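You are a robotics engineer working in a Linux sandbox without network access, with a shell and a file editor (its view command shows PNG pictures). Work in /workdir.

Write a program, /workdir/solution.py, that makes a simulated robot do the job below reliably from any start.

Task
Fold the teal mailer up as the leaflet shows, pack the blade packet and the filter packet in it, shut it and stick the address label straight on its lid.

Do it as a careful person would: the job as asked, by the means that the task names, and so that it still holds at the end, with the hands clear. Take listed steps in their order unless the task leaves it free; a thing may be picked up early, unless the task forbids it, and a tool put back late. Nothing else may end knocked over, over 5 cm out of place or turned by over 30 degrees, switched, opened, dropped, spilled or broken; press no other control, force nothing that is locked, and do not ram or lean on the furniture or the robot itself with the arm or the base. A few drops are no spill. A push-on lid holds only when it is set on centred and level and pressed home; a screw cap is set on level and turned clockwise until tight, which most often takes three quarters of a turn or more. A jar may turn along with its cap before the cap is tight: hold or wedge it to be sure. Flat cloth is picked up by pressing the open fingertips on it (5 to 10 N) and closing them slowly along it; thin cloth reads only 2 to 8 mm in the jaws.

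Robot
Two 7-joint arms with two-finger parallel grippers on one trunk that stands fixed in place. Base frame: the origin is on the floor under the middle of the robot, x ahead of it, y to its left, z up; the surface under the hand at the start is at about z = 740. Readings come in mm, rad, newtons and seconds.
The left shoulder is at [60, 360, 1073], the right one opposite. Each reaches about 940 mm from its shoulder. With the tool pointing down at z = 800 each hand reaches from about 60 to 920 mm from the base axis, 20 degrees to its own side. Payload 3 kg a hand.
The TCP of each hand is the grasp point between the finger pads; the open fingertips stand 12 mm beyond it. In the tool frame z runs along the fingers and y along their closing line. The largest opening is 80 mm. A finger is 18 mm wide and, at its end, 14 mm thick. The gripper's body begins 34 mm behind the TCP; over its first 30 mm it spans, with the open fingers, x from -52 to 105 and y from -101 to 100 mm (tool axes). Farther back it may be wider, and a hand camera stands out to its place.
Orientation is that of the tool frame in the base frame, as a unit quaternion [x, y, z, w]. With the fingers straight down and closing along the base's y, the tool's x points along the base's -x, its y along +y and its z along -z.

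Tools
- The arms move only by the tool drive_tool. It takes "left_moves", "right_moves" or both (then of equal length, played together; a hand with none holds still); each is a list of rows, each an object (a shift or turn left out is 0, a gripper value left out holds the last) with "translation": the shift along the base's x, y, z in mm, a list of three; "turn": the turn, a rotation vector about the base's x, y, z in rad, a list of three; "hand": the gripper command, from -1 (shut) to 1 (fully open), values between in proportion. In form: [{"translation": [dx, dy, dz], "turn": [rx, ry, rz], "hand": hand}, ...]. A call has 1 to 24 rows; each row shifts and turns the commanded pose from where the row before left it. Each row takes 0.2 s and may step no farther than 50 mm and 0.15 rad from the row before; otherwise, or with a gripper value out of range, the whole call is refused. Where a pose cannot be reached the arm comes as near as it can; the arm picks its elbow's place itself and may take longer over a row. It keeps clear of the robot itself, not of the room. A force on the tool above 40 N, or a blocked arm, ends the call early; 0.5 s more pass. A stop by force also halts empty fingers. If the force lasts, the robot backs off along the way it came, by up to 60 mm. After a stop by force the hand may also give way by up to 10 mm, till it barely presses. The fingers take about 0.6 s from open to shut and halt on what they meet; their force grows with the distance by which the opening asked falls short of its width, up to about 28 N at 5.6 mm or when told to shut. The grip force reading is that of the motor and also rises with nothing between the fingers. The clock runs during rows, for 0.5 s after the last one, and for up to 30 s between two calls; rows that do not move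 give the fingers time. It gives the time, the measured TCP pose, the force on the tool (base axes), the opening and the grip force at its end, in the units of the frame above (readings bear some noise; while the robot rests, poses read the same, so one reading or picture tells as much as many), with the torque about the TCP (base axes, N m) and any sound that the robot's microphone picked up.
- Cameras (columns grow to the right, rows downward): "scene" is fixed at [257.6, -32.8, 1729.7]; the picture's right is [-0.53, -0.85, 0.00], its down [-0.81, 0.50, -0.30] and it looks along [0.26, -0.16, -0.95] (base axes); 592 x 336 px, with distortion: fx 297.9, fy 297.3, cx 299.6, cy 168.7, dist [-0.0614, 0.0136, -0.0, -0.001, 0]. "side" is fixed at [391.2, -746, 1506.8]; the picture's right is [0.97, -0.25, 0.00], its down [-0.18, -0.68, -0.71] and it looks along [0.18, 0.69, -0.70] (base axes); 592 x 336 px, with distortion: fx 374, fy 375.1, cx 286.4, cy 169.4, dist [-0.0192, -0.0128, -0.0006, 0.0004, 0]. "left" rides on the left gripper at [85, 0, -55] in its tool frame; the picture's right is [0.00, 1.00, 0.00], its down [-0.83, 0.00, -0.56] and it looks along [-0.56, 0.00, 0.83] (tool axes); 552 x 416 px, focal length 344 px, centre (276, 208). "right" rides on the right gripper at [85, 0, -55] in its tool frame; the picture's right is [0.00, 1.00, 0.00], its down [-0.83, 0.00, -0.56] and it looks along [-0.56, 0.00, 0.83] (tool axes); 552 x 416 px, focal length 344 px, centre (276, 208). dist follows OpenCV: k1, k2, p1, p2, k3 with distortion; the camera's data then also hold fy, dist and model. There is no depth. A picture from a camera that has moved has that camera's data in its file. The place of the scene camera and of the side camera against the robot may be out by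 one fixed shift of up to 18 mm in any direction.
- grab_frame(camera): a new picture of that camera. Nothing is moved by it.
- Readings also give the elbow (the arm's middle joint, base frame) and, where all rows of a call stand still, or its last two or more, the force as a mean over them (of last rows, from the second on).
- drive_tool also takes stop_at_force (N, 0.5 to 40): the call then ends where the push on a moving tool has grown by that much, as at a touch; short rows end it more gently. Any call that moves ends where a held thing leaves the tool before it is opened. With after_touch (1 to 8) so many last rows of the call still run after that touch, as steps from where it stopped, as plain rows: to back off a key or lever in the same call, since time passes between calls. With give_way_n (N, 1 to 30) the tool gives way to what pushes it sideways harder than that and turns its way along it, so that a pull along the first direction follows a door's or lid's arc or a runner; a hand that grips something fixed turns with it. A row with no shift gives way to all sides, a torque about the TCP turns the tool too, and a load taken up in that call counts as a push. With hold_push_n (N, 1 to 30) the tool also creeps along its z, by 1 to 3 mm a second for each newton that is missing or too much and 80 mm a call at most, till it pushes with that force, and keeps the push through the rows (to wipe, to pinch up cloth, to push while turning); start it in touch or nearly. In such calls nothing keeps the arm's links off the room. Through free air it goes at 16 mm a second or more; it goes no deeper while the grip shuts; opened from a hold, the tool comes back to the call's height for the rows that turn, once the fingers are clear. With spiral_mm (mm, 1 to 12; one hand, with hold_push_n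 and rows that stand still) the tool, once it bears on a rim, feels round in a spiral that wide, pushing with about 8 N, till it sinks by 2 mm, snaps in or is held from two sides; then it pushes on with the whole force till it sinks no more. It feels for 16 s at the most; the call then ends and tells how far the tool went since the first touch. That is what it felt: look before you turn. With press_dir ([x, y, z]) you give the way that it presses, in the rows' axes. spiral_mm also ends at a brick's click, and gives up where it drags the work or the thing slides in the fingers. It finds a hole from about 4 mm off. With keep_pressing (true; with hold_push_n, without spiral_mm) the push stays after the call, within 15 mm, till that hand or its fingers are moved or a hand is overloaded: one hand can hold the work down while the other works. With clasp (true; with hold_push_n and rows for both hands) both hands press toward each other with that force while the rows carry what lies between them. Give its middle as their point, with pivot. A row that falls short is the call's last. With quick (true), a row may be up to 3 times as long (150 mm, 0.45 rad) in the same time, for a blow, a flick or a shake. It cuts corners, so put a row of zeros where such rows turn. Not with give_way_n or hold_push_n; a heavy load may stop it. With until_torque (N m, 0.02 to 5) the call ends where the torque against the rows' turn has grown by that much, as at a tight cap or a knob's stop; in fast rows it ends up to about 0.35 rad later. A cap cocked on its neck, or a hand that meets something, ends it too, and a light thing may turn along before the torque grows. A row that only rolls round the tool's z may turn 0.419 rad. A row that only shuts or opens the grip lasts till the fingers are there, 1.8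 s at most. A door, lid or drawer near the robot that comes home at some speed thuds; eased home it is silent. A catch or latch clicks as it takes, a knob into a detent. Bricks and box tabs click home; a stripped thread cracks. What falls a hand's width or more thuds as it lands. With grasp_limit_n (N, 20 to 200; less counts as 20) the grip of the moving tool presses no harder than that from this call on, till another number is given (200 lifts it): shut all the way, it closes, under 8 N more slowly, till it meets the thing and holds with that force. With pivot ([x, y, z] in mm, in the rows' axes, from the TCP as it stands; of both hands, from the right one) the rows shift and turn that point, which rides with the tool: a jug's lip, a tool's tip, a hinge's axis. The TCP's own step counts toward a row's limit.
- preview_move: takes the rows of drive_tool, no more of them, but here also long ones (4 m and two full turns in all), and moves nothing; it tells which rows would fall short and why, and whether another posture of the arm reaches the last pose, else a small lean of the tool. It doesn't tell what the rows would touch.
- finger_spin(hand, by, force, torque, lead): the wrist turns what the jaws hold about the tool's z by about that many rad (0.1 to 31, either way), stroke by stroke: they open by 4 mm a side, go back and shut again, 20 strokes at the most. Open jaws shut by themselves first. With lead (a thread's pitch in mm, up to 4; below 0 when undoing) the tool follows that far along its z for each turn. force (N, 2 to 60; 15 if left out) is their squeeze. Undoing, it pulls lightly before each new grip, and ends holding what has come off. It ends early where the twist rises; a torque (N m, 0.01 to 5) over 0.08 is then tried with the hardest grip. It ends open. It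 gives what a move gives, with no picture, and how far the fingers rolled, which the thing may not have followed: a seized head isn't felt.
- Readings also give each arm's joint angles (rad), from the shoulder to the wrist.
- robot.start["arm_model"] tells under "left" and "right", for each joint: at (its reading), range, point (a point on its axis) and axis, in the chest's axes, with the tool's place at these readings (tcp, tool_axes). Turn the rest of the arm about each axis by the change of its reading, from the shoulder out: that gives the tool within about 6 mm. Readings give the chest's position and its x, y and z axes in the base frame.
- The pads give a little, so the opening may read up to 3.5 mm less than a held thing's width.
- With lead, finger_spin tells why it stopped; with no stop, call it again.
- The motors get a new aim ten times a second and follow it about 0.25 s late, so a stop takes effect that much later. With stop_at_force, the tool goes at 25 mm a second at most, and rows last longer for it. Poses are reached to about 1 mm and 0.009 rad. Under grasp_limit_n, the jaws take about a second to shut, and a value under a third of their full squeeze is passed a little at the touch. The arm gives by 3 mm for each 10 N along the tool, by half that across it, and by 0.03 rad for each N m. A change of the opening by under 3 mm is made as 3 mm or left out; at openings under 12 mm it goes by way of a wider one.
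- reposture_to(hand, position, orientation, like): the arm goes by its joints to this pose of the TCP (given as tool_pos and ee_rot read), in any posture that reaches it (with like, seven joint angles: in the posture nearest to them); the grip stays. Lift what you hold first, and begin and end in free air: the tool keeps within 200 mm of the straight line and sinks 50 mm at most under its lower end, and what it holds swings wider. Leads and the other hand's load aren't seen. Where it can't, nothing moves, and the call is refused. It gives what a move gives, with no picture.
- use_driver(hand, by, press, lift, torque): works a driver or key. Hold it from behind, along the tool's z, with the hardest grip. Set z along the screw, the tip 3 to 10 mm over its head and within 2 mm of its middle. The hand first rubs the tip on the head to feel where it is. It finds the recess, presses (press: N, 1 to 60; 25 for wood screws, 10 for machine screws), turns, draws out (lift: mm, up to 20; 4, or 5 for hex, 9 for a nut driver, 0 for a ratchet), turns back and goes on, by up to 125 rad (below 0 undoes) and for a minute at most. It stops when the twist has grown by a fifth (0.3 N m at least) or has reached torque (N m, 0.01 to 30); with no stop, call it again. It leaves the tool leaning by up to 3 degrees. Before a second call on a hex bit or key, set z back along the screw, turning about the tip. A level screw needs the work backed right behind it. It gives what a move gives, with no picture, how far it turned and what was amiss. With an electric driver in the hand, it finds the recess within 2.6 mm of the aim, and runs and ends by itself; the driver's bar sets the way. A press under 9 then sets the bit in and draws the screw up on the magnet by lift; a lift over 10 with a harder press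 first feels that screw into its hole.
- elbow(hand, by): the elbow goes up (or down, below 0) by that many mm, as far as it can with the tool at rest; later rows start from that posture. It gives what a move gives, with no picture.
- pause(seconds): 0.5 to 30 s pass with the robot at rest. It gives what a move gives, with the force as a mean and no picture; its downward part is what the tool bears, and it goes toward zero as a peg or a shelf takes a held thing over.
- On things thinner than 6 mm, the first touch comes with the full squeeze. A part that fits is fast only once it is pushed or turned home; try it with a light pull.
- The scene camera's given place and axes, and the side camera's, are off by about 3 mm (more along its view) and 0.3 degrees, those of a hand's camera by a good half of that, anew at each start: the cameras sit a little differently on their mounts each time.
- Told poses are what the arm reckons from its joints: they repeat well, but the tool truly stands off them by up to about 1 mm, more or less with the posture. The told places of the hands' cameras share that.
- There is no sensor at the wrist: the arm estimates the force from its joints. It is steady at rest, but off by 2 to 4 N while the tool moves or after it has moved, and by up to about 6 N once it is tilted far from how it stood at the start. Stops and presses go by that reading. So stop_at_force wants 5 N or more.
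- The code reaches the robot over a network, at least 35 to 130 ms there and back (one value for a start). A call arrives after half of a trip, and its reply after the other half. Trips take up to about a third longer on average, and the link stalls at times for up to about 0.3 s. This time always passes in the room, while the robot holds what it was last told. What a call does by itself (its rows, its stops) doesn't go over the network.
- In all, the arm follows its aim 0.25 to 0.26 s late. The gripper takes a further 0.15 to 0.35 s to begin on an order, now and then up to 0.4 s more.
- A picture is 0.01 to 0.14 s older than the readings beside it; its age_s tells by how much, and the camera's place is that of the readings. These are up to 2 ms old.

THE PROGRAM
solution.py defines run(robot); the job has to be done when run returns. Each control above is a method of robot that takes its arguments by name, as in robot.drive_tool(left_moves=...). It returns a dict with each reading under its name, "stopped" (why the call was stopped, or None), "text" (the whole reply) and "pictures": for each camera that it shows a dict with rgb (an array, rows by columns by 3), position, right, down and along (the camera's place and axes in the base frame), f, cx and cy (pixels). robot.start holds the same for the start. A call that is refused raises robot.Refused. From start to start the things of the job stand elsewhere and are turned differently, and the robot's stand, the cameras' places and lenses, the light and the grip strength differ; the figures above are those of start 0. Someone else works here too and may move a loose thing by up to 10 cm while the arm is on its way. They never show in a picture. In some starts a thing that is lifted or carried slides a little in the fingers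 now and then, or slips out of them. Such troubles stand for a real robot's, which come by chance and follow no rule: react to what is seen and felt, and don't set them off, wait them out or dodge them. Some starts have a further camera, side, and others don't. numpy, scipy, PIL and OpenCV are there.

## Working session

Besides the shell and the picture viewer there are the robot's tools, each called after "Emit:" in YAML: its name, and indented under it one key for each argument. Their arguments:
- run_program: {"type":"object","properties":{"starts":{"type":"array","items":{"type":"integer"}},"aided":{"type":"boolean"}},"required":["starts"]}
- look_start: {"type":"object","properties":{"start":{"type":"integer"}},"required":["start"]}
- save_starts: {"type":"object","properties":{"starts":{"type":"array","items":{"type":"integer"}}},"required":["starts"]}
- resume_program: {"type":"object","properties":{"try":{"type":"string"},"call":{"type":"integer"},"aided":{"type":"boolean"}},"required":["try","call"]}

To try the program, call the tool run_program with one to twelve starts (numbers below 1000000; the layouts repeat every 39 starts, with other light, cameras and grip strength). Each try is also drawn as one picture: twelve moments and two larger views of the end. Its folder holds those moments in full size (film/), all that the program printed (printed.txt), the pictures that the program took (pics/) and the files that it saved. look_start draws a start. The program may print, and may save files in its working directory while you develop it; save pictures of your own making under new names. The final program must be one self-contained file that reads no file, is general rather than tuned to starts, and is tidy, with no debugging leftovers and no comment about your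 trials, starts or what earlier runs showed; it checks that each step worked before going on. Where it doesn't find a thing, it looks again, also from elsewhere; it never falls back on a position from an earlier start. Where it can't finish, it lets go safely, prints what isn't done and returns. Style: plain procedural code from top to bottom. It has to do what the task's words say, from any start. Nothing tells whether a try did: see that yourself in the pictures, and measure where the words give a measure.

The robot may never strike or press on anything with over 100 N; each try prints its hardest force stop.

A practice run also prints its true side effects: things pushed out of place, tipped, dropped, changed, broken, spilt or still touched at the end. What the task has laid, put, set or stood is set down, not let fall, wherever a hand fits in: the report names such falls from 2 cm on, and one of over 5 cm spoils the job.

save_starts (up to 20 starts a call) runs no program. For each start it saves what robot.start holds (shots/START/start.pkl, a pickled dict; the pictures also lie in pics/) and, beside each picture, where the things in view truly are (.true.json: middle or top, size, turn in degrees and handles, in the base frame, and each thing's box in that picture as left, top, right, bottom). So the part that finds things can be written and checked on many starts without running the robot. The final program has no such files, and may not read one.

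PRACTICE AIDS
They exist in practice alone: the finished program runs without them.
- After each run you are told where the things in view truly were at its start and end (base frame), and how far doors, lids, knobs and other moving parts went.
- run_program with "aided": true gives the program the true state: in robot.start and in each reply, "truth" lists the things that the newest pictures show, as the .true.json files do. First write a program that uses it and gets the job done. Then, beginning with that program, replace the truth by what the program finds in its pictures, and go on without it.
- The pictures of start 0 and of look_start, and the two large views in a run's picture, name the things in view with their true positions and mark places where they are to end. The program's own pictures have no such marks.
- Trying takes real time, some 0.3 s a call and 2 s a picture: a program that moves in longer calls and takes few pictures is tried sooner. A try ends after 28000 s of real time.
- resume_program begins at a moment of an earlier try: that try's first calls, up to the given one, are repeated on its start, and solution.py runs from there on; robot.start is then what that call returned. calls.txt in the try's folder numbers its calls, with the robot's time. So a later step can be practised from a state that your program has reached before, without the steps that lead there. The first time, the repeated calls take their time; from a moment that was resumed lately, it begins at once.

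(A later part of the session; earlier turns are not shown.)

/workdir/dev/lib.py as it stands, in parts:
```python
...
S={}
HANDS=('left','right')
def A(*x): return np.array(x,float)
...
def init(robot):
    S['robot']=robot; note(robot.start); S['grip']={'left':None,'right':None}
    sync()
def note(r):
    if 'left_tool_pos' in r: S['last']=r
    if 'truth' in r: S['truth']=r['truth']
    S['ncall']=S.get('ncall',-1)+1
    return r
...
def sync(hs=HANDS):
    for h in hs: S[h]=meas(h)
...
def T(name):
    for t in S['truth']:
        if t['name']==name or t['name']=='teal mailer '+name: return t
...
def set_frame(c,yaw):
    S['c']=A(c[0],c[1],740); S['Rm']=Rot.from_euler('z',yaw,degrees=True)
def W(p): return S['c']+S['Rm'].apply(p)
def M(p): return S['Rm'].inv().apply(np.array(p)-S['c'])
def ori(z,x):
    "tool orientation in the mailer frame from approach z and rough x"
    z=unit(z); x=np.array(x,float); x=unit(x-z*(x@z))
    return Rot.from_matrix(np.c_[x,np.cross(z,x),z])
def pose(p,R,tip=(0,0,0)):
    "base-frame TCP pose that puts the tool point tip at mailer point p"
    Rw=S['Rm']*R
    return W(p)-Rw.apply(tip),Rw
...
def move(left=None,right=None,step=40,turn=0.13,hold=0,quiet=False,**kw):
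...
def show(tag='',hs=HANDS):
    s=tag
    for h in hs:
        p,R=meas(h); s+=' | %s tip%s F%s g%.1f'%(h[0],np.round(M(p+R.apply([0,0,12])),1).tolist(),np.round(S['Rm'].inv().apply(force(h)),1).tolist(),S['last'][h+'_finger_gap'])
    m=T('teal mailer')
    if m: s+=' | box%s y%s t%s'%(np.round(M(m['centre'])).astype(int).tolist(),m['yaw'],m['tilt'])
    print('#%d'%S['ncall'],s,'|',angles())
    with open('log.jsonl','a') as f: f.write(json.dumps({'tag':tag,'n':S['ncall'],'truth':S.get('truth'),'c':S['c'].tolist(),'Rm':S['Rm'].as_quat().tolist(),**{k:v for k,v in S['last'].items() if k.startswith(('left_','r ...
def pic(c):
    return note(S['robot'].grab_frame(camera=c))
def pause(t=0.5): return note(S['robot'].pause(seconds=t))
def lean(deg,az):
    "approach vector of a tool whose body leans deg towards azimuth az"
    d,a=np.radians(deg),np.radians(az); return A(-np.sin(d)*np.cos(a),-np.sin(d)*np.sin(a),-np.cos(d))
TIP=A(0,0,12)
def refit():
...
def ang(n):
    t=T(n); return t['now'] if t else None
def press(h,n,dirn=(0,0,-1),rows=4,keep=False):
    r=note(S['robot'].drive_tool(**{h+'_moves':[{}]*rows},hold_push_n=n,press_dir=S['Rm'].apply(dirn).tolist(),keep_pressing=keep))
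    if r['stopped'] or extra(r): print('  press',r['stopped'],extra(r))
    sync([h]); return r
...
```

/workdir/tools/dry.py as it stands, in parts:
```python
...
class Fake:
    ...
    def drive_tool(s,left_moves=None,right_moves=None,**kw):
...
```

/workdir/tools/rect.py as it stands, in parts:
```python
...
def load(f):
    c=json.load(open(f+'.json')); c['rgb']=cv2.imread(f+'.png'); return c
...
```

View /workdir/out/m.png

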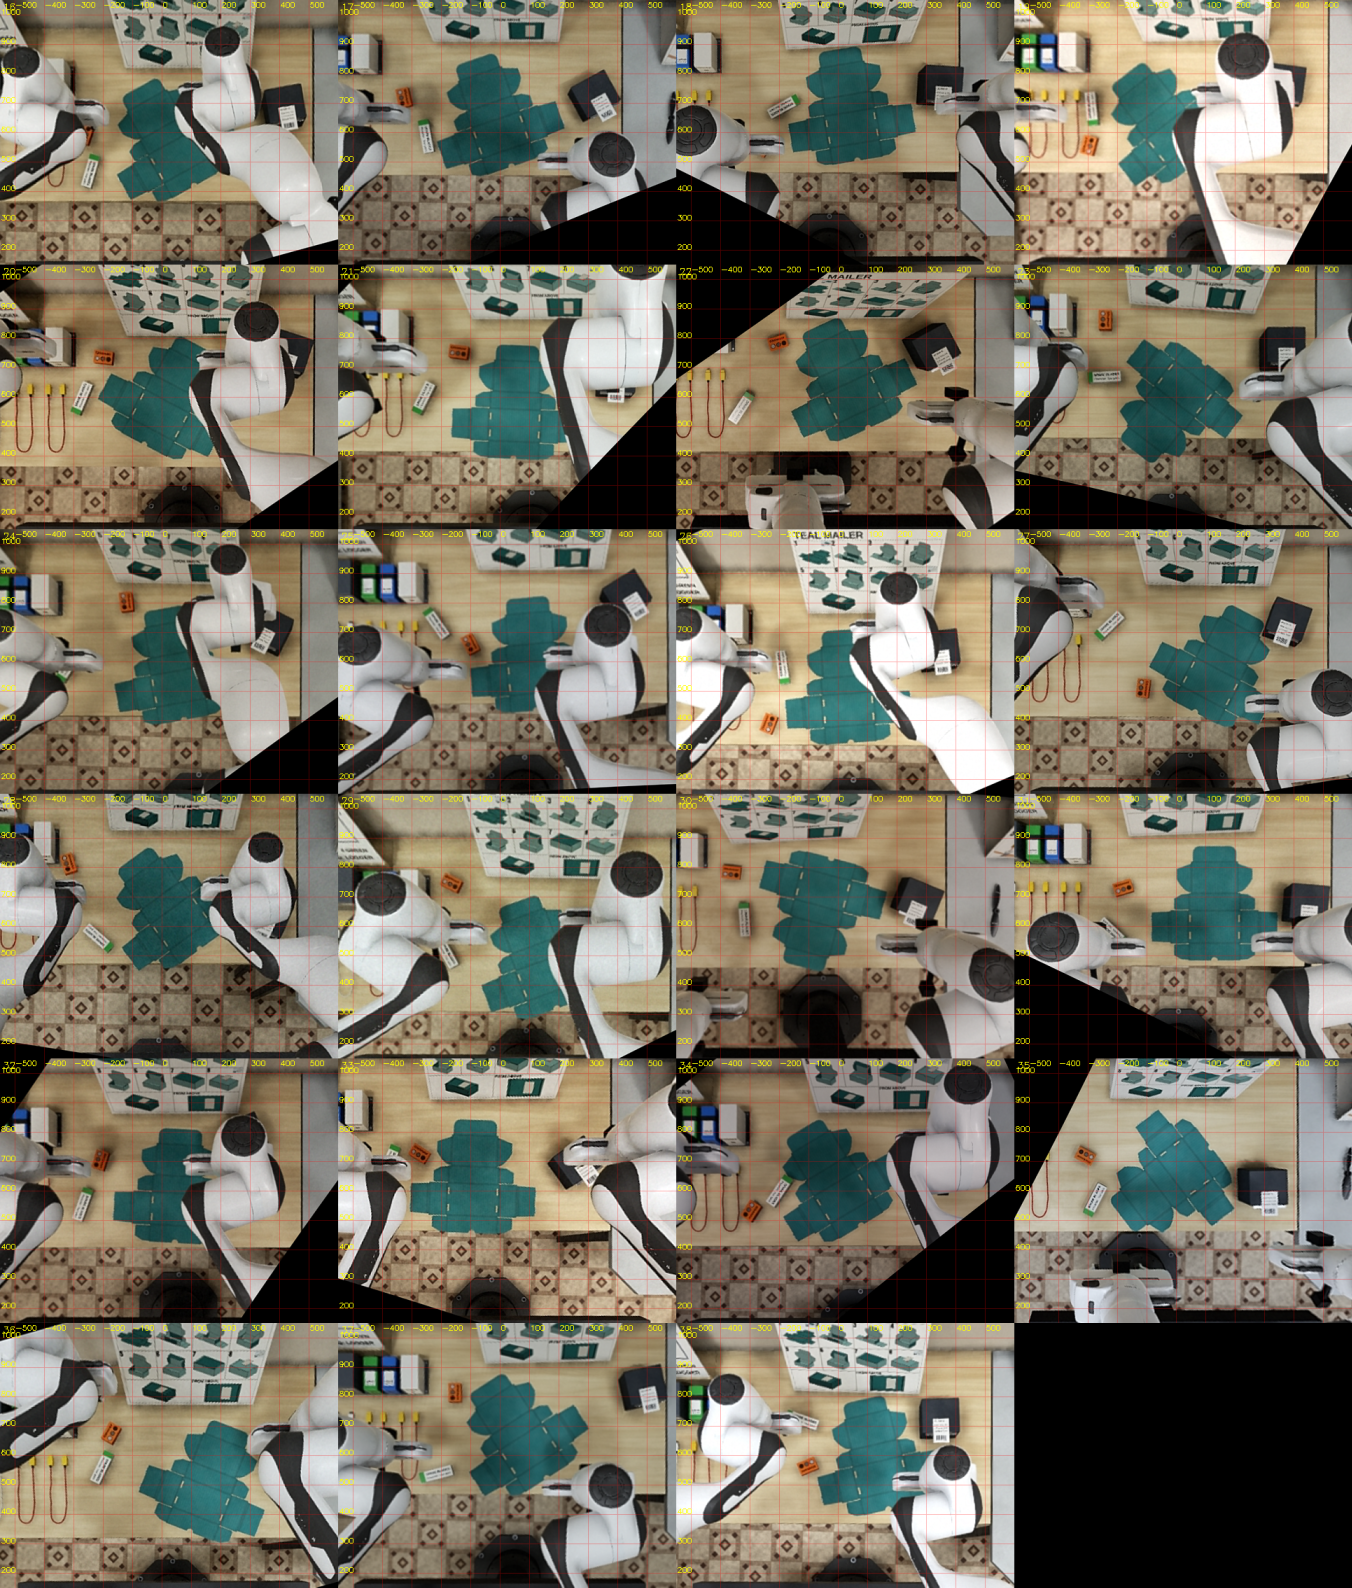

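View /workdir/out/n.png

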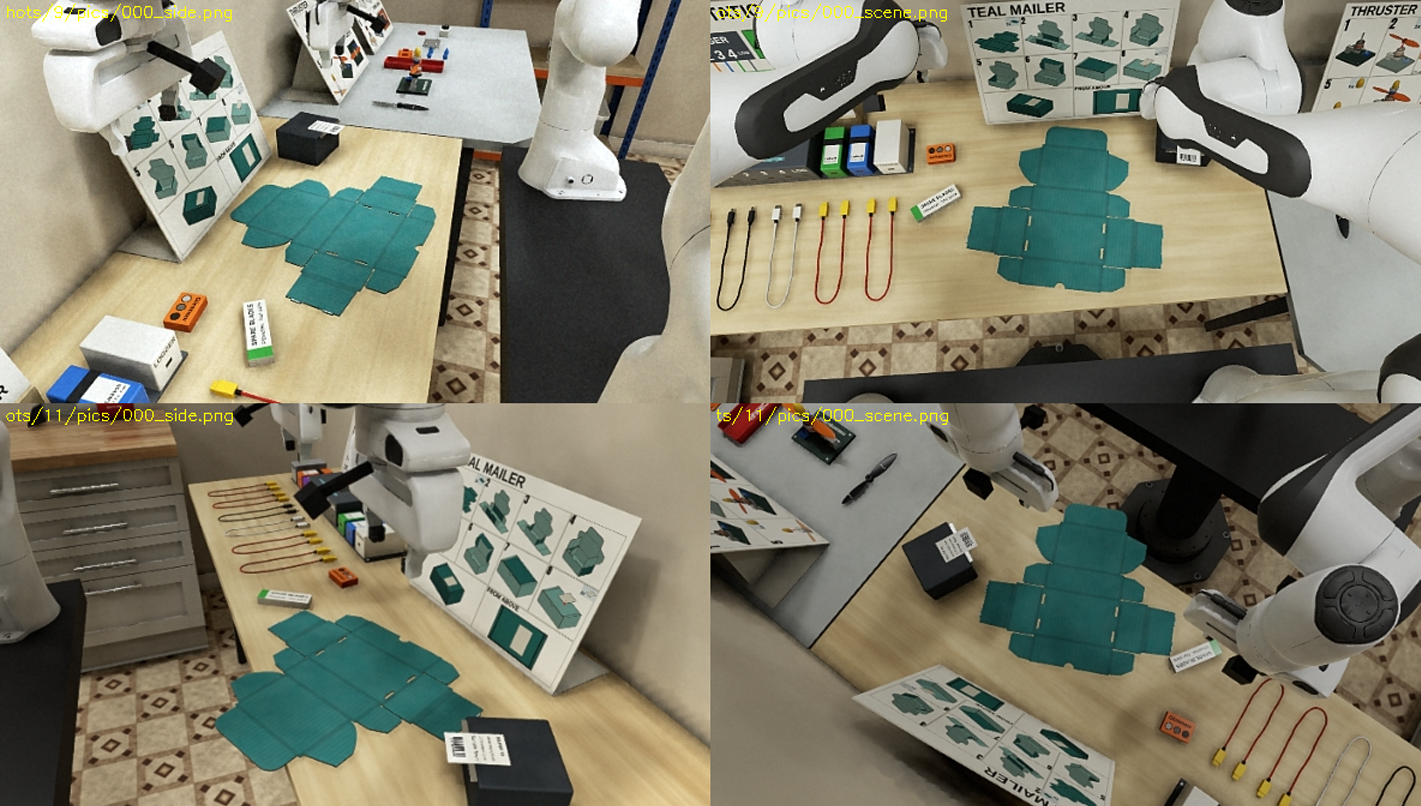

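```bash
cd /workdir
cat >> dev/lib.py <<'E'
def rectp(u0,u1,v0,v1): return [(u0,v0),(u1,v0),(u1,v1),(u0,v1)]
PAN={'base':(None,None,None,rectp(-87,87,-53,53)),
 'fw':('base',(0,-54),(-1,0),rectp(-85,85,-112,-55)),
 'bw':('base',(0,54),(1,0),rectp(-85,85,55,111)),
 'lid':('bw',(0,112),(1,0),rectp(-77,77,113,216)),
 'tf':('lid',(0,216.6),(1,0),[(-74,218),(74,218),(73,252),(60,268),(-60,268),(-73,252)])}
for s,n in((1,'r'),(-1,'l')):
    mir=lambda p:[(s*x,y) for x,y in p]
    PAN[n+'fe']=('fw',(s*85,0),(0,-s),mir([(86,-57),(134,-57),(134,-92),(110,-107),(86,-110)]))
    PAN[n+'be']=('bw',(s*85,0),(0,-s),mir([(86,57),(134,57),(134,92),(110,107),(86,110)]))
    PAN[n+'ow']=('base',(s*88.2,0),(0,-s),mir(rectp(89,146,-55,55)))
    PAN[n+'wt']=(n+'ow',(s*146.3,0),(0,-s),mir(rectp(146.3,153.1,-51,51)))
    PAN[n+'iw']=(n+'wt',(s*153.1,0),(0,-s),mir([(154,-51),(208,-47),(208,47),(154,51)]))
    PAN[n+'lw']=('lid',(s*77,0),(0,-s),mir([(78,114),(100,124),(118,148),(126,175),(122,198),(78,212)]))
def frame(name,ang):
    par,pv,ax,_=PAN[name]
    if par is None: return Rot.identity(),A(0,0,1.5)
    R0,t0=frame(par,ang); R=Rot.from_rotvec(np.radians(ang.get(name,0))*A(*ax,0)); p=A(*pv,0)
    return R0*R,t0+R0.apply(p-R.apply(p))
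def finger_points(g=0):
    P=[]
    for z in np.arange(12,-25,-1.5):
        w=14+max(0,-6-z)*12/18; d=9+max(0,-6-z)/9
        P+=[(x*d,y*(w+g/2),z-12) for x in np.linspace(-1,1,7) for y in np.linspace(-1,1,9) if abs(x)==1 or abs(y)==1]
    return np.array(P)
def touch(name,ang,spot,R,face=-1,gap=0):
    "fingertip position (mailer frame) that just touches the panel's outer (-1) or inner (+1) face with its centre over spot"
    Rp,tp=frame(name,ang); Q=(Rp.inv()*R).apply(finger_points())+A(*spot,0)
    poly=np.array(PAN[name][3],np.float32)
    on=[cv2.pointPolygonTest(poly,(float(q[0]),float(q[1])),False)>=0 for q in Q]
    return tp+Rp.apply(A(*spot,face*(1.5+gap+(-face*Q[on,2]).max())))
def at(p,R,g=None): return (*pose(p,R,TIP),g)
def tip(h):
    p,R=S[h]; return M(p+R.apply(TIP))
def rot(h): return S['Rm'].inv()*S[h][1]
def shift(h,d,g=None): return (S[h][0]+S['Rm'].apply(d),S[h][1],g)
DOWN=ori([0,0,-1],[0,-1,0])
def hold(h,p,R,n=20,g=None,keep=True):
    "press on the card under fingertip position p"
    low=R.apply(finger_points(S['last'][h+'_finger_gap'] if g is None else g))[:,2].min()
    move(**{h:at(A(p[0],p[1],3-low+3),R,g)},step=25)
    press(h,n,rows=6,keep=keep)
def drag(h,c,yaw,n=8):
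    "slide the pressed blank to centre c, yaw"
    p,R=tip(h),rot(h); set_frame(c,yaw)
    move(**{h:at(p,R)},step=8,turn=0.05,hold_push_n=n,press_dir=[0,0,-1],quiet=True); sync([h])
E
cat > dev/a.py <<'E'
EDGE=465
def back_wall():
    Rh=ori(lean(52,180),[1,0,0])
    move(right=at(A(0,-10,60),DOWN,70),left=at(A(-190,175,110),Rh,0))
    hold('right',(0,-10),DOWN,8,keep=False); show('pressed',['right'])
    drag('right',(EDGE+54-3,-60),-90); show('dragged',['right'])
    move(right=shift('right',[0,0,15])); refit(); print(S['c'])
    move(right=at(A(0,-104,12),DOWN),left=at(A(-165,165,45),Rh))
    move(right=at(A(0,-104,-12),DOWN),step=3,hold=2); show('seesaw',['right']); print(T('left lid wing'))
    pic('side')
    move(left=[at(A(-150,165,28),Rh),at(A(-110,165,28),Rh)],step=10)
    move(right=at(A(0,-104,10),DOWN),step=3); show('rest',['left'])
    move(right=[at(A(0,-104,40),DOWN),at(A(0,-15,30),DOWN)])
    move(right=at(A(0,-15,6),DOWN),step=4); press('right',18,rows=6,keep=True); show('held')
    def sweep(a,b): 
        move(left=[at(touch('llw',{'bw':t},(-110,172),Rh),Rh) for t in np.linspace(a,b,int(abs(a-b)/7)+2)],step=20,hold=2); show('bw %d'%b,['left'])
    sweep(25,92); pic('side'); sweep(92,38)
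    move(left=shift('left',[-40,0,0]))
    drag('right',(EDGE+85,-60),-90); show('dragged',['right'])
    Ro=ori(lean(45,0),[-1,0,0])
    move(right=shift('right',[0,0,70])); refit()
    move(right=at(A(118,0,60),Ro,70)); hold('right',(118,0),Ro,18); show('held',['right'])
    move(left=[at(touch('llw',{'bw':35},(-110,172),Rh)+A(-40,0,0),Rh),at(touch('llw',{'bw':35},(-110,172),Rh),Rh)],step=15)
    sweep(35,135); sweep(135,146); pic('side'); pause(15); show('dwell'); sweep(146,65)
    move(left=shift('left',[-40,0,0])); show('end'); pic('side')
def run(robot):
    init(robot); refit(); back_wall()
E
tools/mk dev/a.py && python3 tools/dry.py 31
```

```text
[ 595. -122.  740.]
None
calls 30 time 67
```

Emit:
run_program:
  starts: [31]
  aided: true

```text
start 31: the program ran to its end; ended at 66 s after 30 calls; force stops 2, the hardest at 42 N; side effects: spares box right side is still touched; picture: runs/017_start31/film.png
truly, at the start (base frame, mm): teal mailer middle [595.0, -122.0, 741.0], turned -90.0 degrees; blade packet middle [574.0, 214.0, 748.0], turned 47.0 degrees; teal mailer inside top [599.0, -122.0, 743.0], turned -90.0 degrees; filter packet middle [721.0, 181.0, 748.0], turned -72.0 degrees; address label middle [614.0, -404.0, 815.0], turned -94.0 degrees; teal mailer right front ear middle [514.0, -231.0, 741.0], turned to -0.0 degrees (shut 90.0, open 0.0); teal mailer right outer wall middle [595.0, -240.0, 741.0], turned to -0.0 degrees (shut 90.0, open 0.0); teal mailer right wall top middle [596.0, -272.0, 741.0], turned to 0.0 degrees (shut 90.0, open 0.0); teal mailer right inner wall middle [596.0, -304.0, 741.0], turned to 0.0 degrees (shut 90.0, open 0.0); teal mailer left inner wall middle [594.0, 59.0, 741.0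], turned to 0.0 degrees (shut 90.0, open 0.0); teal mailer front wall middle [512.0, -123.0, 741.0], turned to 0.0 degrees (shut 90.0, open 0.0); teal mailer left wall top middle [594.0, 28.0, 741.0], turned to 0.0 degrees (shut 90.0, open 0.0); label feeder middle [659.0, -407.0, 777.0], turned -94.0 degrees; teal mailer left front ear middle [512.0, -14.0, 741.0], turned to -0.0 degrees (shut 90.0, open 0.0); teal mailer right back ear middle [677.0, -230.0, 741.0], turned to 0.0 degrees (shut 90.0, open 0.0); teal mailer left outer wall middle [594.0, -5.0, 741.0], turned to -0.0 degrees (shut 90.0, open 0.0)
truly, at the end (base frame, mm): teal mailer middle [567.0, -92.0, 741.0], turned -91.0 degrees; blade packet middle [574.0, 214.0, 748.0], turned 47.0 degrees; teal mailer inside top [571.0, -92.0, 743.0], turned -91.0 degrees; filter packet middle [721.0, 181.0, 748.0], turned -72.0 degrees; address label middle [614.0, -404.0, 815.0], turned -94.0 degrees; teal mailer right outer wall middle [564.0, -209.0, 741.0], turned to -0.1 degrees (shut 90.0, open 0.0); teal mailer right wall top middle [563.0, -242.0, 741.0], turned to 0.6 degrees (shut 90.0, open 0.0); teal mailer right inner wall middle [562.0, -274.0, 742.0], turned to 0.0 degrees (shut 90.0, open 0.0); teal mailer right front ear middle [482.0, -199.0, 742.0], turned to 0.1 degrees (shut 90.0, open 0.0); teal mailer right back ear middle [646.0, -203.0, 742.0], turned to 0.1 degrees (shut 90.0, open 0.0); teal mailer left back ear middle [651.0, 15.0, 742.0], turned to 0.1 degrees (shut 90.0, open 0.0); teal mailer left lid wing middle [734.0, 2.0, 742.0], turned to 0.1 degrees (shut 90.0, open 0.0); teal mailer front wall middle [484.0, -90.0, 742.0], turned to 0.1 degrees (shut 90.0, open 0.0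); teal mailer back wall middle [650.0, -94.0, 742.0], turned to -0.0 degrees (shut 90.0, open 0.0); teal mailer left wall top middle [570.0, 58.0, 742.0], turned to 0.0 degrees (shut 90.0, open 0.0); teal mailer left inner wall middle [571.0, 90.0, 742.0], turned to -0.0 degrees (shut 90.0, open 0.0)
truly, parts that move: teal mailer right front ear turns from 90 (shut) to 0 (open) degrees: -0 at the start, -0 to 0.2 on the way, 0.1 at the end; teal mailer right outer wall turns from 90 (shut) to 0 (open) degrees: -0 at the start, -0.1 to 0.1 on the way, -0.1 at the end; teal mailer right wall top turns from 90 (shut) to 0 (open) degrees: 0 at the start, 0 to 0.6 on the way, 0.6 at the end; teal mailer right inner wall turns from 90 (shut) to 0 (open) degrees: 0 at the start, 0 to 0 on the way, 0 at the end; teal mailer left inner wall turns from 90 (shut) to 0 (open) degrees: 0 at the start, 0 to 0 on the way, -0 at the end; teal mailer front wall turns from 90 (shut) to 0 (open) degrees: 0 at the start, 0 to 0.2 on the way, 0.1 at the end; teal mailer left wall top turns from 90 (shut) to 0 (open) degrees: 0 at the start, 0 to 0 on the way, 0 at the end; teal mailer left front ear turns from 90 (shut) to 0 (open) degrees: -0 at the start, -0 to 0.1 on the way, 0 at the end
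#3 pressed | r tip[-0.4, -10.0, 3.3] F[-0.7, -1.7, 7.4] g70.1 | box[0, 0, 1] y-90.0 t0 | 
  STOP stopped in row 11 (right hand): the force on the tool passed its limit at 40 N (the readings are from after the stop); the commanded pose is now the measured one
#4 dragged | r tip[19.4, 15.9, 3.2] F[0.2, 1.3, 0.5] g70.1 | box[46, 58, 1] y-90.0 t0 | 
[ 575. -106.  740.]
  STOP stopped in row 10 (right hand): the force on the tool passed its limit at 42 N (the readings are from after the stop); the commanded pose is now the measured one
#7 seesaw | r tip[-0.1, -102.6, 3.3] F[-0.6, 1.2, -0.5] g70.1 | box[1, 0, 2] y-91.0 t0 | 
{'name': 'teal mailer left lid wing', 'centre': [740.0, -10.0, 742.0], 'handles': [[752.0, 10.0, 742.0]], 'moves': 'turns', 'axis': [1.0, -0.01, 0.0], 'pivot': [738.0, -31.0, 742.0], 'now': 0.0, 'shut_open': [90.0, 0.0]}
#10 rest | l tip[-111.0, 165.6, 28.5] F[-1.7, 0.2, -0.2] g0.0 | box[0, 0, 2] y-90.0 t0 | 
#13 held | l tip[-110.8, 165.5, 28.6] F[-0.1, 0.6, 0.8] g0.0 | r tip[-0.1, -14.0, 3.3] F[3.5, -4.8, 17.7] g70.1 | box[0, 0, 1] y-90.0 t0 | 
#14 bw 92 | l tip[-111.6, 67.9, 120.6] F[0.5, 1.7, -0.3] g0.0 | box[0, 0, 1] y-90.0 t0 | 
#16 bw 38 | l tip[-111.4, 166.8, 49.6] F[1.2, -0.8, 0.2] g0.0 | box[0, 0, 1] y-90.0 t0 | 
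#18 dragged | r tip[-0.1, -13.1, 3.3] F[4.2, 3.0, 8.6] g70.6 | box[32, 17, 1] y-91.0 t0 | 
  SHORT right [-0.3 -2.4 -4.3] 0.002 []
  SHORT right [-0.7 -1.9 -4.5] 0.01 []
#22 held | r tip[117.7, -1.0, 9.0] F[-2.1, -4.4, 20.8] g70.1 | box[0, 0, 1] y-91.0 t0 | 
#24 bw 135 | l tip[-111.6, -18.1, 97.0] F[0.1, -0.3, 1.1] g0.0 | box[0, 0, 1] y-91.0 t0 | 
#25 bw 146 | l tip[-111.3, -35.2, 80.6] F[1.2, 1.0, 0.7] g0.0 | box[0, 0, 1] y-91.0 t0 | 
#27 dwell | l tip[-111.3, -35.7, 80.2] F[1.2, 1.5, 1.2] g0.0 | r tip[117.7, -0.9, 9.0] F[-2.2, -3.2, 18.0] g70.1 | box[0, 0, 1] y-91.0 t0 | 
#28 bw 65 | l tip[-111.6, 129.8, 97.0] F[-0.2, -1.2, 1.4] g0.0 | box[0, 0, 1] y-91.0 t0 | 
#29 end | l tip[-151.4, 129.3, 96.4] F[-1.0, -0.5, 0.1] g0.0 | r tip[117.7, -0.9, 9.0] F[-0.9, -4.5, 18.5] g70.1 | box[0, 0, 1] y-91.0 t0 |
```

```bash
cd /workdir && cat > dev/e3.py <<'E'
def run(robot):
    init(robot); refit(); sg=1
    for ln,az,g,n,st in ((0,90,70,6,4),(20,90,70,6,4),(40,90,70,6,4),(40,90,70,12,4),(40,90,70,4,8),(30,-90,70,6,4),(10,90,70,6,4)):
        R=ori(lean(ln,az),[0,-1,0])
        move(right=at(A(0,0,40),R,g))
        low=R.apply(finger_points(g))[:,2].min()
        move(right=at(A(0,0,3-low+2.5),R),step=10); press('right',n,rows=8); refit(); show('pressed %d %d n%d st%d'%(ln,az,n,st),['right'])
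        for d,a in((A(-30,50*sg),0),(A(30,0),15*sg)):
            c=S['c'][:2]+d; yaw=S['Rm'].as_euler('zyx',degrees=True)[0]+a
            p,Q=tip('right'),rot('right'); set_frame(c,yaw)
            move(right=at(p,Q),step=st,turn=st/100,hold_push_n=n,press_dir=[0,0,-1],quiet=True); sync(['right']); show('   want yaw %.0f'%yaw,['right']); refit()
        move(right=shift('right',[0,0,20])); sg=-sg
E
tools/mk dev/e3.py
```

```text
(no output)
```

Emit:
run_program:
  starts: [31]
  aided: true

```text
start 31: the program ran to its end; ended at 80 s after 42 calls; force stops 1, the hardest at 40 N; side effects: none; picture: runs/018_start31/film.png
truly, at the start (base frame, mm): teal mailer middle [595.0, -122.0, 741.0], turned -90.0 degrees; blade packet middle [574.0, 214.0, 748.0], turned 47.0 degrees; teal mailer inside top [599.0, -122.0, 743.0], turned -90.0 degrees; filter packet middle [721.0, 181.0, 748.0], turned -72.0 degrees; address label middle [614.0, -404.0, 815.0], turned -94.0 degrees; teal mailer right front ear middle [514.0, -231.0, 741.0], turned to -0.0 degrees (shut 90.0, open 0.0); teal mailer right outer wall middle [595.0, -240.0, 741.0], turned to -0.0 degrees (shut 90.0, open 0.0); teal mailer right wall top middle [596.0, -272.0, 741.0], turned to 0.0 degrees (shut 90.0, open 0.0); teal mailer right inner wall middle [596.0, -304.0, 741.0], turned to 0.0 degrees (shut 90.0, open 0.0); teal mailer left inner wall middle [594.0, 59.0, 741.0], turned to 0.0 degrees (shut 90.0, open 0.0); teal mailer front wall middle [512.0, -123.0, 741.0], turned to 0.0 degrees (shut 90.0, open 0.0); teal mailer left wall top middle [594.0, 28.0, 741.0], turned to 0.0 degrees (shut 90.0, open 0.0); label feeder middle [659.0, -407.0, 777.0],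 turned -94.0 degrees; teal mailer left front ear middle [512.0, -14.0, 741.0], turned to -0.0 degrees (shut 90.0, open 0.0); teal mailer right back ear middle [677.0, -230.0, 741.0], turned to 0.0 degrees (shut 90.0, open 0.0); teal mailer left outer wall middle [594.0, -5.0, 741.0], turned to -0.0 degrees (shut 90.0, open 0.0)
truly, at the end (base frame, mm): teal mailer middle [572.0, -100.0, 742.0], turned -93.0 degrees; blade packet middle [574.0, 214.0, 748.0], turned 47.0 degrees; teal mailer inside top [576.0, -100.0, 743.0], turned -93.0 degrees; filter packet middle [721.0, 181.0, 748.0], turned -72.0 degrees; address label middle [614.0, -404.0, 815.0], turned -94.0 degrees; teal mailer front wall middle [490.0, -95.0, 742.0], turned to 0.2 degrees (shut 90.0, open 0.0); teal mailer back wall middle [655.0, -105.0, 742.0], turned to 0.0 degrees (shut 90.0, open 0.0); teal mailer left outer wall middle [579.0, 17.0, 742.0], turned to 0.0 degrees (shut 90.0, open 0.0); teal mailer left front ear middle [497.0, 13.0, 742.0], turned to 0.0 degrees (shut 90.0, open 0.0); teal mailer left back ear middle [660.0, 4.0, 742.0], turned to 0.1 degrees (shut 90.0, open 0.0); teal mailer left wall top middle [581.0, 50.0, 742.0], turned to 0.0 degrees (shut 90.0, open 0.0); teal mailer right outer wall middle [565.0, -217.0, 742.0], turned to 0.0 degrees (shut 90.0, open 0.0); teal mailer right front ear middle [484.0, -203.0, 742.0], turned to 0.0 degrees (shut 90.0, open 0.0); teal mailer right back ear middle [647.0, -213.0, 742.0], turned to 0.3 degrees (shut 90.0, open 0.0); teal mailer left inner wall middle [583.0, 81.0, 742.0], turned to -0.0 degrees (shut 90.0, open 0.0); teal mailer lid middle [736.0, -110.0, 742.0], turned to -0.0 degrees (shut 90.0, open 0.0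)
truly, parts that move: teal mailer right front ear turns from 90 (shut) to 0 (open) degrees: -0 at the start, -0 to -0 on the way, 0 at the end; teal mailer right outer wall turns from 90 (shut) to 0 (open) degrees: -0 at the start, -0 to 0.1 on the way, 0 at the end; teal mailer right wall top turns from 90 (shut) to 0 (open) degrees: 0 at the start, 0 to 0.1 on the way, 0.1 at the end; teal mailer right inner wall turns from 90 (shut) to 0 (open) degrees: 0 at the start, 0 to 0.1 on the way, 0.1 at the end; teal mailer left inner wall turns from 90 (shut) to 0 (open) degrees: 0 at the start, 0 to 0 on the way, -0 at the end; teal mailer front wall turns from 90 (shut) to 0 (open) degrees: 0 at the start, 0 to 0.2 on the way, 0.2 at the end; teal mailer left wall top turns from 90 (shut) to 0 (open) degrees: 0 at the start, 0 to 0 on the way, 0 at the end; teal mailer left front ear turns from 90 (shut) to 0 (open) degrees: -0 at the start, -0 to -0 on the way, 0 at the end
#3 pressed 0 90 n6 st4 | r tip[0.3, -0.2, 3.3] F[-1.4, -2.0, 6.1] g70.1 | box[0, 0, 1] y-90.0 t0 | 
#4    want yaw -90 | r tip[0.9, -0.8, 3.3] F[2.1, 1.5, 4.6] g70.1 | box[32, 17, 1] y-91.0 t0 | 
#5    want yaw -75 | r tip[-31.8, -18.0, 3.4] F[-2.6, -1.2, 5.9] g70.1 | box[-5, -17, 1] y-88.0 t0 | 
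#9 pressed 20 90 n6 st4 | r tip[-0.1, 1.1, 6.3] F[1.0, 0.1, 6.0] g70.1 | box[0, 0, 1] y-88.0 t0 | 
#10    want yaw -88 | r tip[-2.0, 1.7, 6.2] F[-2.5, 4.4, 6.1] g69.6 | box[-21, 9, 1] y-88.0 t0 | 
#11    want yaw -103 | r tip[21.2, -8.0, 6.2] F[-1.0, -4.1, 6.7] g70.1 | box[1, -13, 1] y-92.0 t0 | 
#15 pressed 40 90 n6 st4 | r tip[0.9, 0.1, 8.8] F[4.7, -4.0, 4.6] g70.1 | box[0, 0, 1] y-92.0 t0 | 
#16    want yaw -92 | r tip[1.4, 1.6, 8.5] F[6.2, 4.0, 5.9] g69.8 | box[18, 8, 1] y-92.0 t0 | 
#17    want yaw -77 | r tip[-18.3, -8.2, 8.7] F[2.7, -6.1, 6.6] g70.1 | box[-4, -13, 1] y-88.0 t0 | 
#21 pressed 40 90 n12 st4 | r tip[1.1, 0.7, 8.7] F[2.6, -3.9, 10.3] g70.1 | box[0, 0, 1] y-88.0 t0 | 
  STOP stopped in row 15 (right hand): the force on the tool passed its limit at 40 N (the readings are from after the stop); the commanded pose is now the measured one
#22    want yaw -88 | r tip[-1.5, 4.1, 8.8] F[2.6, 2.1, -2.0] g70.1 | box[-17, 5, 1] y-89.0 t0 | 
#23    want yaw -104 | r tip[13.9, -2.3, 8.8] F[1.3, -3.1, 7.0] g70.1 | box[0, -8, 1] y-96.0 t0 | 
  SHORT right [ 2.   1.1 -5.1] 0.007 []
  SHORT right [ 1.8  1.4 -3.8] 0.007 []
#27 pressed 40 90 n4 st8 | r tip[1.5, 1.4, 8.6] F[2.4, -1.5, 3.7] g70.1 | box[0, 0, 1] y-96.0 t0 | 
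#28    want yaw -96 | r tip[2.4, 1.4, 9.0] F[5.0, 3.2, 7.2] g70.1 | box[20, 11, 1] y-96.0 t0 | 
#29    want yaw -82 | r tip[-19.1, -11.0, 8.8] F[4.2, -1.5, 5.9] g70.1 | box[-2, -16, 1] y-94.0 t0 | 
#33 pressed 30 -90 n6 st4 | r tip[1.0, 1.1, 7.6] F[-0.8, 0.6, 6.0] g69.8 | box[0, 0, 1] y-94.0 t0 | 
#34    want yaw -94 | r tip[-0.3, 0.7, 7.6] F[-5.4, 3.7, 8.7] g69.8 | box[-24, 8, 1] y-93.0 t0 | 
#35    want yaw -107 | r tip[24.0, -9.3, 7.8] F[-0.7, -2.0, 5.5] g70.1 | box[1, -11, 1] y-97.0 t0 | 
#39 pressed 10 90 n6 st4 | r tip[0.0, 0.5, 4.6] F[2.8, -1.0, 6.6] g70.1 | box[0, 0, 1] y-97.0 t0 | 
#40    want yaw -97 | r tip[1.1, 1.1, 4.7] F[3.1, 4.1, 4.9] g70.1 | box[23, 16, 1] y-97.0 t0 | 
#41    want yaw -82 | r tip[-22.1, -15.2, 4.7] F[-1.0, -3.2, 3.3] g70.1 | box[-1, -13, 1] y-93.0 t0 |
```

```bash
cd /workdir
cat > dev/a.py <<'E'
EDGE=465
SIDE={'left':-1,'right':1}
def slide(n=5,**plan):
    move(**plan,step=5,turn=0.05,hold_push_n=n,press_dir=[0,0,-1],quiet=True); sync(plan)
def to_edge(c,yaw):
    R={h:ori([0,0,-1],[-SIDE[h],0,0]) for h in HANDS}
    corner={h:A(SIDE[h]*143.5,69,0) for h in HANDS}
    off={h:A(SIDE[h]*6,6,0) for h in HANDS}
    move(**{h:at(corner[h]+off[h]+A(0,0,120),R[h],0) for h in HANDS})
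    move(**{h:at(corner[h]+off[h]+A(0,0,2.5),R[h],0) for h in HANDS},step=20)
    r=note(S['robot'].drive_tool(left_moves=[{}]*5,right_moves=[{}]*5,hold_push_n=5,press_dir=[0,0,-1])); sync(); show('down')
    def here(h): return at(A(*corner[h][:2],tip(h)[2]),R[h])
    slide(**{h:here(h) for h in HANDS}); show('in')
    c0,y0=S['c'][:2].copy(),S['Rm'].as_euler('zyx',degrees=True)[0]; way={h:[] for h in HANDS}
    for k in np.linspace(0,1,5)[1:]:
        set_frame(c0+k*(A(*c)-c0),y0+k*(yaw-y0))
        for h in HANDS: way[h].append(here(h))
    slide(**way); show('pushed')
    move(**{h:[shift(h,off[h]*0.4+A(0,0,5)),shift(h,A(0,0,100))] for h in HANDS})
def front_wall():
    Rh=ori(lean(42,90),[0,-1,0]); Rf=ori(lean(44,-90),[0,1,0]); u=-32
    move(right=at(A(12,28,60),Rh,80),left=at(A(u,-135,70),Rf,0))
    move(right=at(A(12,28,11.5),Rh),left=at(A(u,-135,-18),Rf),step=15)
    move(left=at(A(u,-103,-20),Rf),step=10)
    press('right',14,rows=8,keep=True); show('held')
    def sweep(a,b):
        move(left=[at(touch('fw',{'fw':t},(u,-100),Rf),Rf) for t in np.linspace(a,b,int(abs(a-b)/8)+2)],step=10,hold=2,quiet=True); show('fw %d'%b)
    sweep(0,60); sweep(60,137); pause(20); sweep(137,70); 
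    move(left=[shift('left',[0,-25,10]),shift('left',[-40,-40,120])],right=[shift('right',[0,0,30]),shift('right',[0,0,120])]); show('up')
def run(robot):
    init(robot); refit(); to_edge((EDGE+85,-60),-90); refit(); print(S['c']); front_wall(); pic('side')
E
tools/mk dev/a.py && python3 tools/dry.py 31
```

```text
   !!call 5 {'arms': (15.41, (15, 'w5', 'w5'))}
   !!call 6 {'arms': (19.8, (0, 'w5', 'w5'))}
[ 595. -122.  740.]
   !!call 7 {'left limit': (0.0, 'j7'), 'left unreachable': (-277.53, 13)}
   !!call 8 {'left unreachable': (-286.65, 5), 'left limit': (0.0, 'j7'), 'left low': (-18.16, 'block')}
   !!call 9 {'left unreachable': (-283.86, 0), 'left limit': (0.0, 'j7'), 'left low': (-20.16, 'block')}
   !!call 11 {'left unreachable': (-276.46, 0), 'left limit': (0.0, 'j7'), 'left low': (-26.52, 'block')}
   !!call 12 {'left unreachable': (-265.4, 0), 'left limit': (0.0, 'j7')}
   !!call 14 {'left unreachable': (-263.22, 9), 'left limit': (0.0, 'j7')}
   !!call 15 {'left unreachable': (-269.13, 0), 'left limit': (0.0, 'j7')}
calls 16 time 53
```

Emit:
run_program:
  starts: [31]
  aided: true

```text
start 31: the program ran to its end; ended at 54 s after 16 calls; force stops 0; side effects: none; picture: runs/019_start31/film.png
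truly, at the start (base frame, mm): teal mailer middle [595.0, -122.0, 741.0], turned -90.0 degrees; blade packet middle [574.0, 214.0, 748.0], turned 47.0 degrees; teal mailer inside top [599.0, -122.0, 743.0], turned -90.0 degrees; filter packet middle [721.0, 181.0, 748.0], turned -72.0 degrees; address label middle [614.0, -404.0, 815.0], turned -94.0 degrees; teal mailer right front ear middle [514.0, -231.0, 741.0], turned to -0.0 degrees (shut 90.0, open 0.0); teal mailer right outer wall middle [595.0, -240.0, 741.0], turned to -0.0 degrees (shut 90.0, open 0.0); teal mailer right wall top middle [596.0, -272.0, 741.0], turned to 0.0 degrees (shut 90.0, open 0.0); teal mailer right inner wall middle [596.0, -304.0, 741.0], turned to 0.0 degrees (shut 90.0, open 0.0); teal mailer left inner wall middle [594.0, 59.0, 741.0], turned to 0.0 degrees (shut 90.0, open 0.0); teal mailer front wall middle [512.0, -123.0, 741.0], turned to 0.0 degrees (shut 90.0, open 0.0); teal mailer left wall top middle [594.0, 28.0, 741.0], turned to 0.0 degrees (shut 90.0, open 0.0); label feeder middle [659.0, -407.0, 777.0], turned -94.0 degrees; teal mailer left front ear middle [512.0, -14.0, 741.0], turned to -0.0 degrees (shut 90.0, open 0.0); teal mailer right back ear middle [677.0, -230.0, 741.0], turned to 0.0 degrees (shut 90.0, open 0.0); teal mailer left outer wall middle [594.0, -5.0, 741.0], turned to -0.0 degrees (shut 90.0, open 0.0)
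truly, at the end (base frame, mm): teal mailer middle [554.0, -56.0, 742.0], turned -91.0 degrees; blade packet middle [574.0, 214.0, 748.0], turned 47.0 degrees; teal mailer inside top [558.0, -56.0, 743.0], turned -91.0 degrees; filter packet middle [721.0, 181.0, 748.0], turned -72.0 degrees; address label middle [614.0, -404.0, 815.0], turned -94.0 degrees; teal mailer front wall middle [495.0, -55.0, 770.0], turned to 78.3 degrees (shut 90.0, open 0.0); teal mailer back wall middle [638.0, -58.0, 742.0], turned to 0.0 degrees (shut 90.0, open 0.0); teal mailer left front ear middle [497.0, 53.0, 769.0], turned to -0.1 degrees (shut 90.0, open 0.0); teal mailer right front ear middle [493.0, -164.0, 769.0], turned to -0.1 degrees (shut 90.0, open 0.0); teal mailer right outer wall middle [552.0, -174.0, 742.0], turned to 0.2 degrees (shut 90.0, open 0.0); teal mailer right back ear middle [634.0, -167.0, 742.0], turned to 0.9 degrees (shut 90.0, open 0.0); teal mailer left back ear middle [638.0, 51.0, 742.0], turned to 0.5 degrees (shut 90.0, open 0.0); teal mailer left outer wall middle [557.0, 61.0, 742.0], turned to 0.2 degrees (shut 90.0, open 0.0); teal mailer lid middle [719.0, -60.0, 742.0], turned to -0.0 degrees (shut 90.0, open 0.0); teal mailer right wall top middle [551.0, -206.0, 742.0], turned to -0.0 degrees (shut 90.0, open 0.0); teal mailer left wall top middle [558.0, 93.0, 742.0], turned to -0.0 degrees (shut 90.0, open 0.0)
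truly, parts that move: teal mailer right front ear turns from 90 (shut) to 0 (open) degrees: -0 at the start, -0.1 to -0 on the way, -0.1 at the end; teal mailer right outer wall turns from 90 (shut) to 0 (open) degrees: -0 at the start, -0 to 1.2 on the way, 0.2 at the end; teal mailer right wall top turns from 90 (shut) to 0 (open) degrees: 0 at the start, 0 to 0 on the way, -0 at the end; teal mailer right inner wall turns from 90 (shut) to 0 (open) degrees: 0 at the start, 0 to 0 on the way, 0 at the end; teal mailer left inner wall turns from 90 (shut) to 0 (open) degrees: 0 at the start, 0 to 0 on the way, 0 at the end; teal mailer front wall turns from 90 (shut) to 0 (open) degrees: 0 at the start, 0 to 131.9 on the way, 78.3 at the end; teal mailer left wall top turns from 90 (shut) to 0 (open) degrees: 0 at the start, 0 to 0 on the way, -0 at the end; teal mailer left front ear turns from 90 (shut) to 0 (open) degrees: -0 at the start, -0.1 to -0 on the way, -0.1 at the end
#3 down | l tip[-149.7, 74.6, 0.4] F[-1.6, -1.4, 4.9] g0.0 | r tip[149.4, 74.7, 0.5] F[1.7, -1.9, 4.0] g0.0 | box[0, 0, 1] y-90.0 t0 | 
#4 in | l tip[-144.5, 69.9, 0.5] F[-5.1, 1.0, 6.1] g0.0 | r tip[145.9, 71.0, 0.2] F[7.5, 4.6, 5.7] g0.0 | box[0, 0, 1] y-90.0 t0 | 
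#5 pushed | l tip[-143.4, 67.6, 0.3] F[0.1, 2.3, 5.2] g0.0 | r tip[144.5, 68.3, 0.4] F[8.2, 2.4, 4.3] g0.0 | box[1, -1, 1] y-90.0 t0 | 
  SHORT right [-4.  -2.3 -2.3] 0.004 []
[549. -58. 740.]
  SHORT right [-3.8 -1.7 -2.9] 0.004 []
  SHORT right [-3.9 -1.9 -2.3] 0.002 []
#10 held | l tip[-31.7, -103.1, -21.1] F[-0.3, -0.9, 2.3] g0.0 | r tip[8.5, 26.2, 8.8] F[5.5, -4.7, 13.4] g79.9 | box[0, 1, 1] y-90.0 t0 | rbe=1
#11 fw 60 | l tip[-31.8, -86.4, 34.8] F[-1.9, -3.7, -2.0] g0.0 | r tip[8.0, 28.4, 11.5] F[4.1, -1.6, 13.3] g79.9 | box[-1, 3, 8] y-90.0 t7 | bw=7 fw=38 low=1 rbe=1 row=1
#12 fw 137 | l tip[-31.1, -22.0, 33.7] F[0.3, -5.9, 2.3] g0.0 | r tip[7.8, 28.9, 8.9] F[5.8, 2.6, 14.3] g79.9 | box[-1, 6, 1] y-91.0 t0 | fw=132 rbe=1
#14 fw 70 | l tip[-31.8, -78.7, 39.9] F[-1.0, 0.5, 0.5] g0.0 | r tip[7.5, 29.0, 8.9] F[5.2, 3.1, 14.1] g79.9 | box[-2, 6, 1] y-91.0 t0 | fw=78 rbe=1
  SHORT right [-0.  -0.7 -7.2] 0.004 []
#15 up | l tip[-71.8, -118.5, 160.2] F[0.0, 1.0, 0.8] g0.0 | r tip[8.5, 25.6, 121.6] F[1.5, 1.0, -3.9] g79.9 | box[-2, 5, 2] y-91.0 t0 | fw=78 rbe=1
```

```bash
cd /workdir && python3 - <<'E'
import json,pickle
for j in map(json.loads,open('runs/019_start31/log.jsonl')): print(j['tag'],j['left_joint angles'],j['right_joint angles'])
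print(pickle.load(open('shots/31/start.pkl','rb'))['arm_model']['left']['range'])
E
cat > dev/b.py <<'E'
SIDE={'left':-1,'right':1}
def turned(h,pivot,rotvec,g=None):
    "the hand's pose turned about a mailer-frame point"
    Q=Rot.from_rotvec(np.radians(rotvec)); return at(A(*pivot)+Q.apply(tip(h)-pivot),Q*rot(h),g)
def pinch_front(h,u):
    R=ori([0,0,-1],[SIDE[h],0,0])
    move(**{h:at(A(u,-60,110),R,50)}); move(**{h:[at(A(u,-60,36),R)]},step=20)
    move(**{h:at(A(u,-54,36),R,0)},step=2,hold=4); show('pinched',[h])
def back_wall():
    Rh=ori(lean(52,180),[1,0,0])
    move(left=at(A(-200,0,160),ori([0,0,-1],[0,1,0])))
    pinch_front('right',45)
    move(right=shift('right',[0,20,0]),step=10); set_frame(W([0,20,0]),S['Rm'].as_euler('zyx',degrees=True)[0]); show('moved',['right'])
    flat=(*S['right'],None)
    move(right=turned('right',(208,0,0),(0,14,0)),left=at(A(-165,170,70),Rh),step=20); show('tilt',['right']); print(T('left lid wing')); pic('side')
    move(left=[at(A(-155,170,28),Rh),at(A(-110,170,28),Rh)],step=12)
    move(right=flat,step=8); show('down')
    move(right=shift('right',[0,0,0],50),hold=3); move(right=shift('right',[0,0,70]))
    move(right=at(A(0,-26,90),DOWN,70)); move(right=at(A(0,-26,14),DOWN),step=20); move(right=at(A(0,-26,5),DOWN),step=3); press('right',24,rows=6,keep=True); show('held')
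    def sweep(a,b): 
        move(left=[at(touch('llw',{'bw':t},(-110,172),Rh),Rh) for t in np.linspace(a,b,int(abs(a-b)/7)+2)],step=20,hold=2); show('bw %d'%b)
    sweep(25,60); sweep(60,106); pic('side'); sweep(106,45)
    for n in (1,1,2,4):
        sweep(50,106)
        for i in range(n): pause(30)
        sweep(106,50)
def run(robot):
    init(robot); refit(); back_wall()
E
tools/mk dev/b.py
```

```text
down [0.677, 0.916, -0.206, 1.55, 0.258, 0.703, 1.925] [0.134, 0.723, 0.01, 1.915, -0.012, 0.503, 1.717]
in [0.691, 0.911, -0.209, 1.562, 0.257, 0.693, 1.941] [0.143, 0.716, 0.009, 1.929, -0.014, 0.492, 1.726]
pushed [0.672, 0.75, -0.208, 1.883, 0.278, 0.534, 1.85] [0.272, 0.651, 0.0, 2.061, -0.009, 0.429, 1.855]
held [1.836, 1.203, -0.735, 1.861, 2.597, -0.175, 2.073] [0.187, 1.08, 0.335, 1.255, 0.003, 1.515, 0.452]
fw 60 [1.794, 1.047, -0.749, 1.909, 2.522, -0.215, 2.005] [0.187, 1.077, 0.335, 1.251, 0.003, 1.515, 0.452]
fw 137 [1.588, 1.061, -0.682, 1.765, 2.443, -0.227, 1.955] [0.188, 1.08, 0.333, 1.25, 0.003, 1.51, 0.454]
fw 70 [1.768, 1.031, -0.74, 1.901, 2.499, -0.222, 2.005] [0.188, 1.082, 0.333, 1.25, 0.003, 1.51, 0.454]
up [1.991, 0.654, -0.925, 2.189, 2.419, -0.316, 1.922] [0.159, 0.867, 0.363, 1.333, 0.049, 1.639, 0.48]
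[[-2.86234, 2.86234], [-1.72788, 1.72788], [-2.86234, 2.86234], [0.10472, 3.03687], [-2.86234, 2.86234], [-0.57596, 3.12414], [-3.64774, 2.07694]]
```

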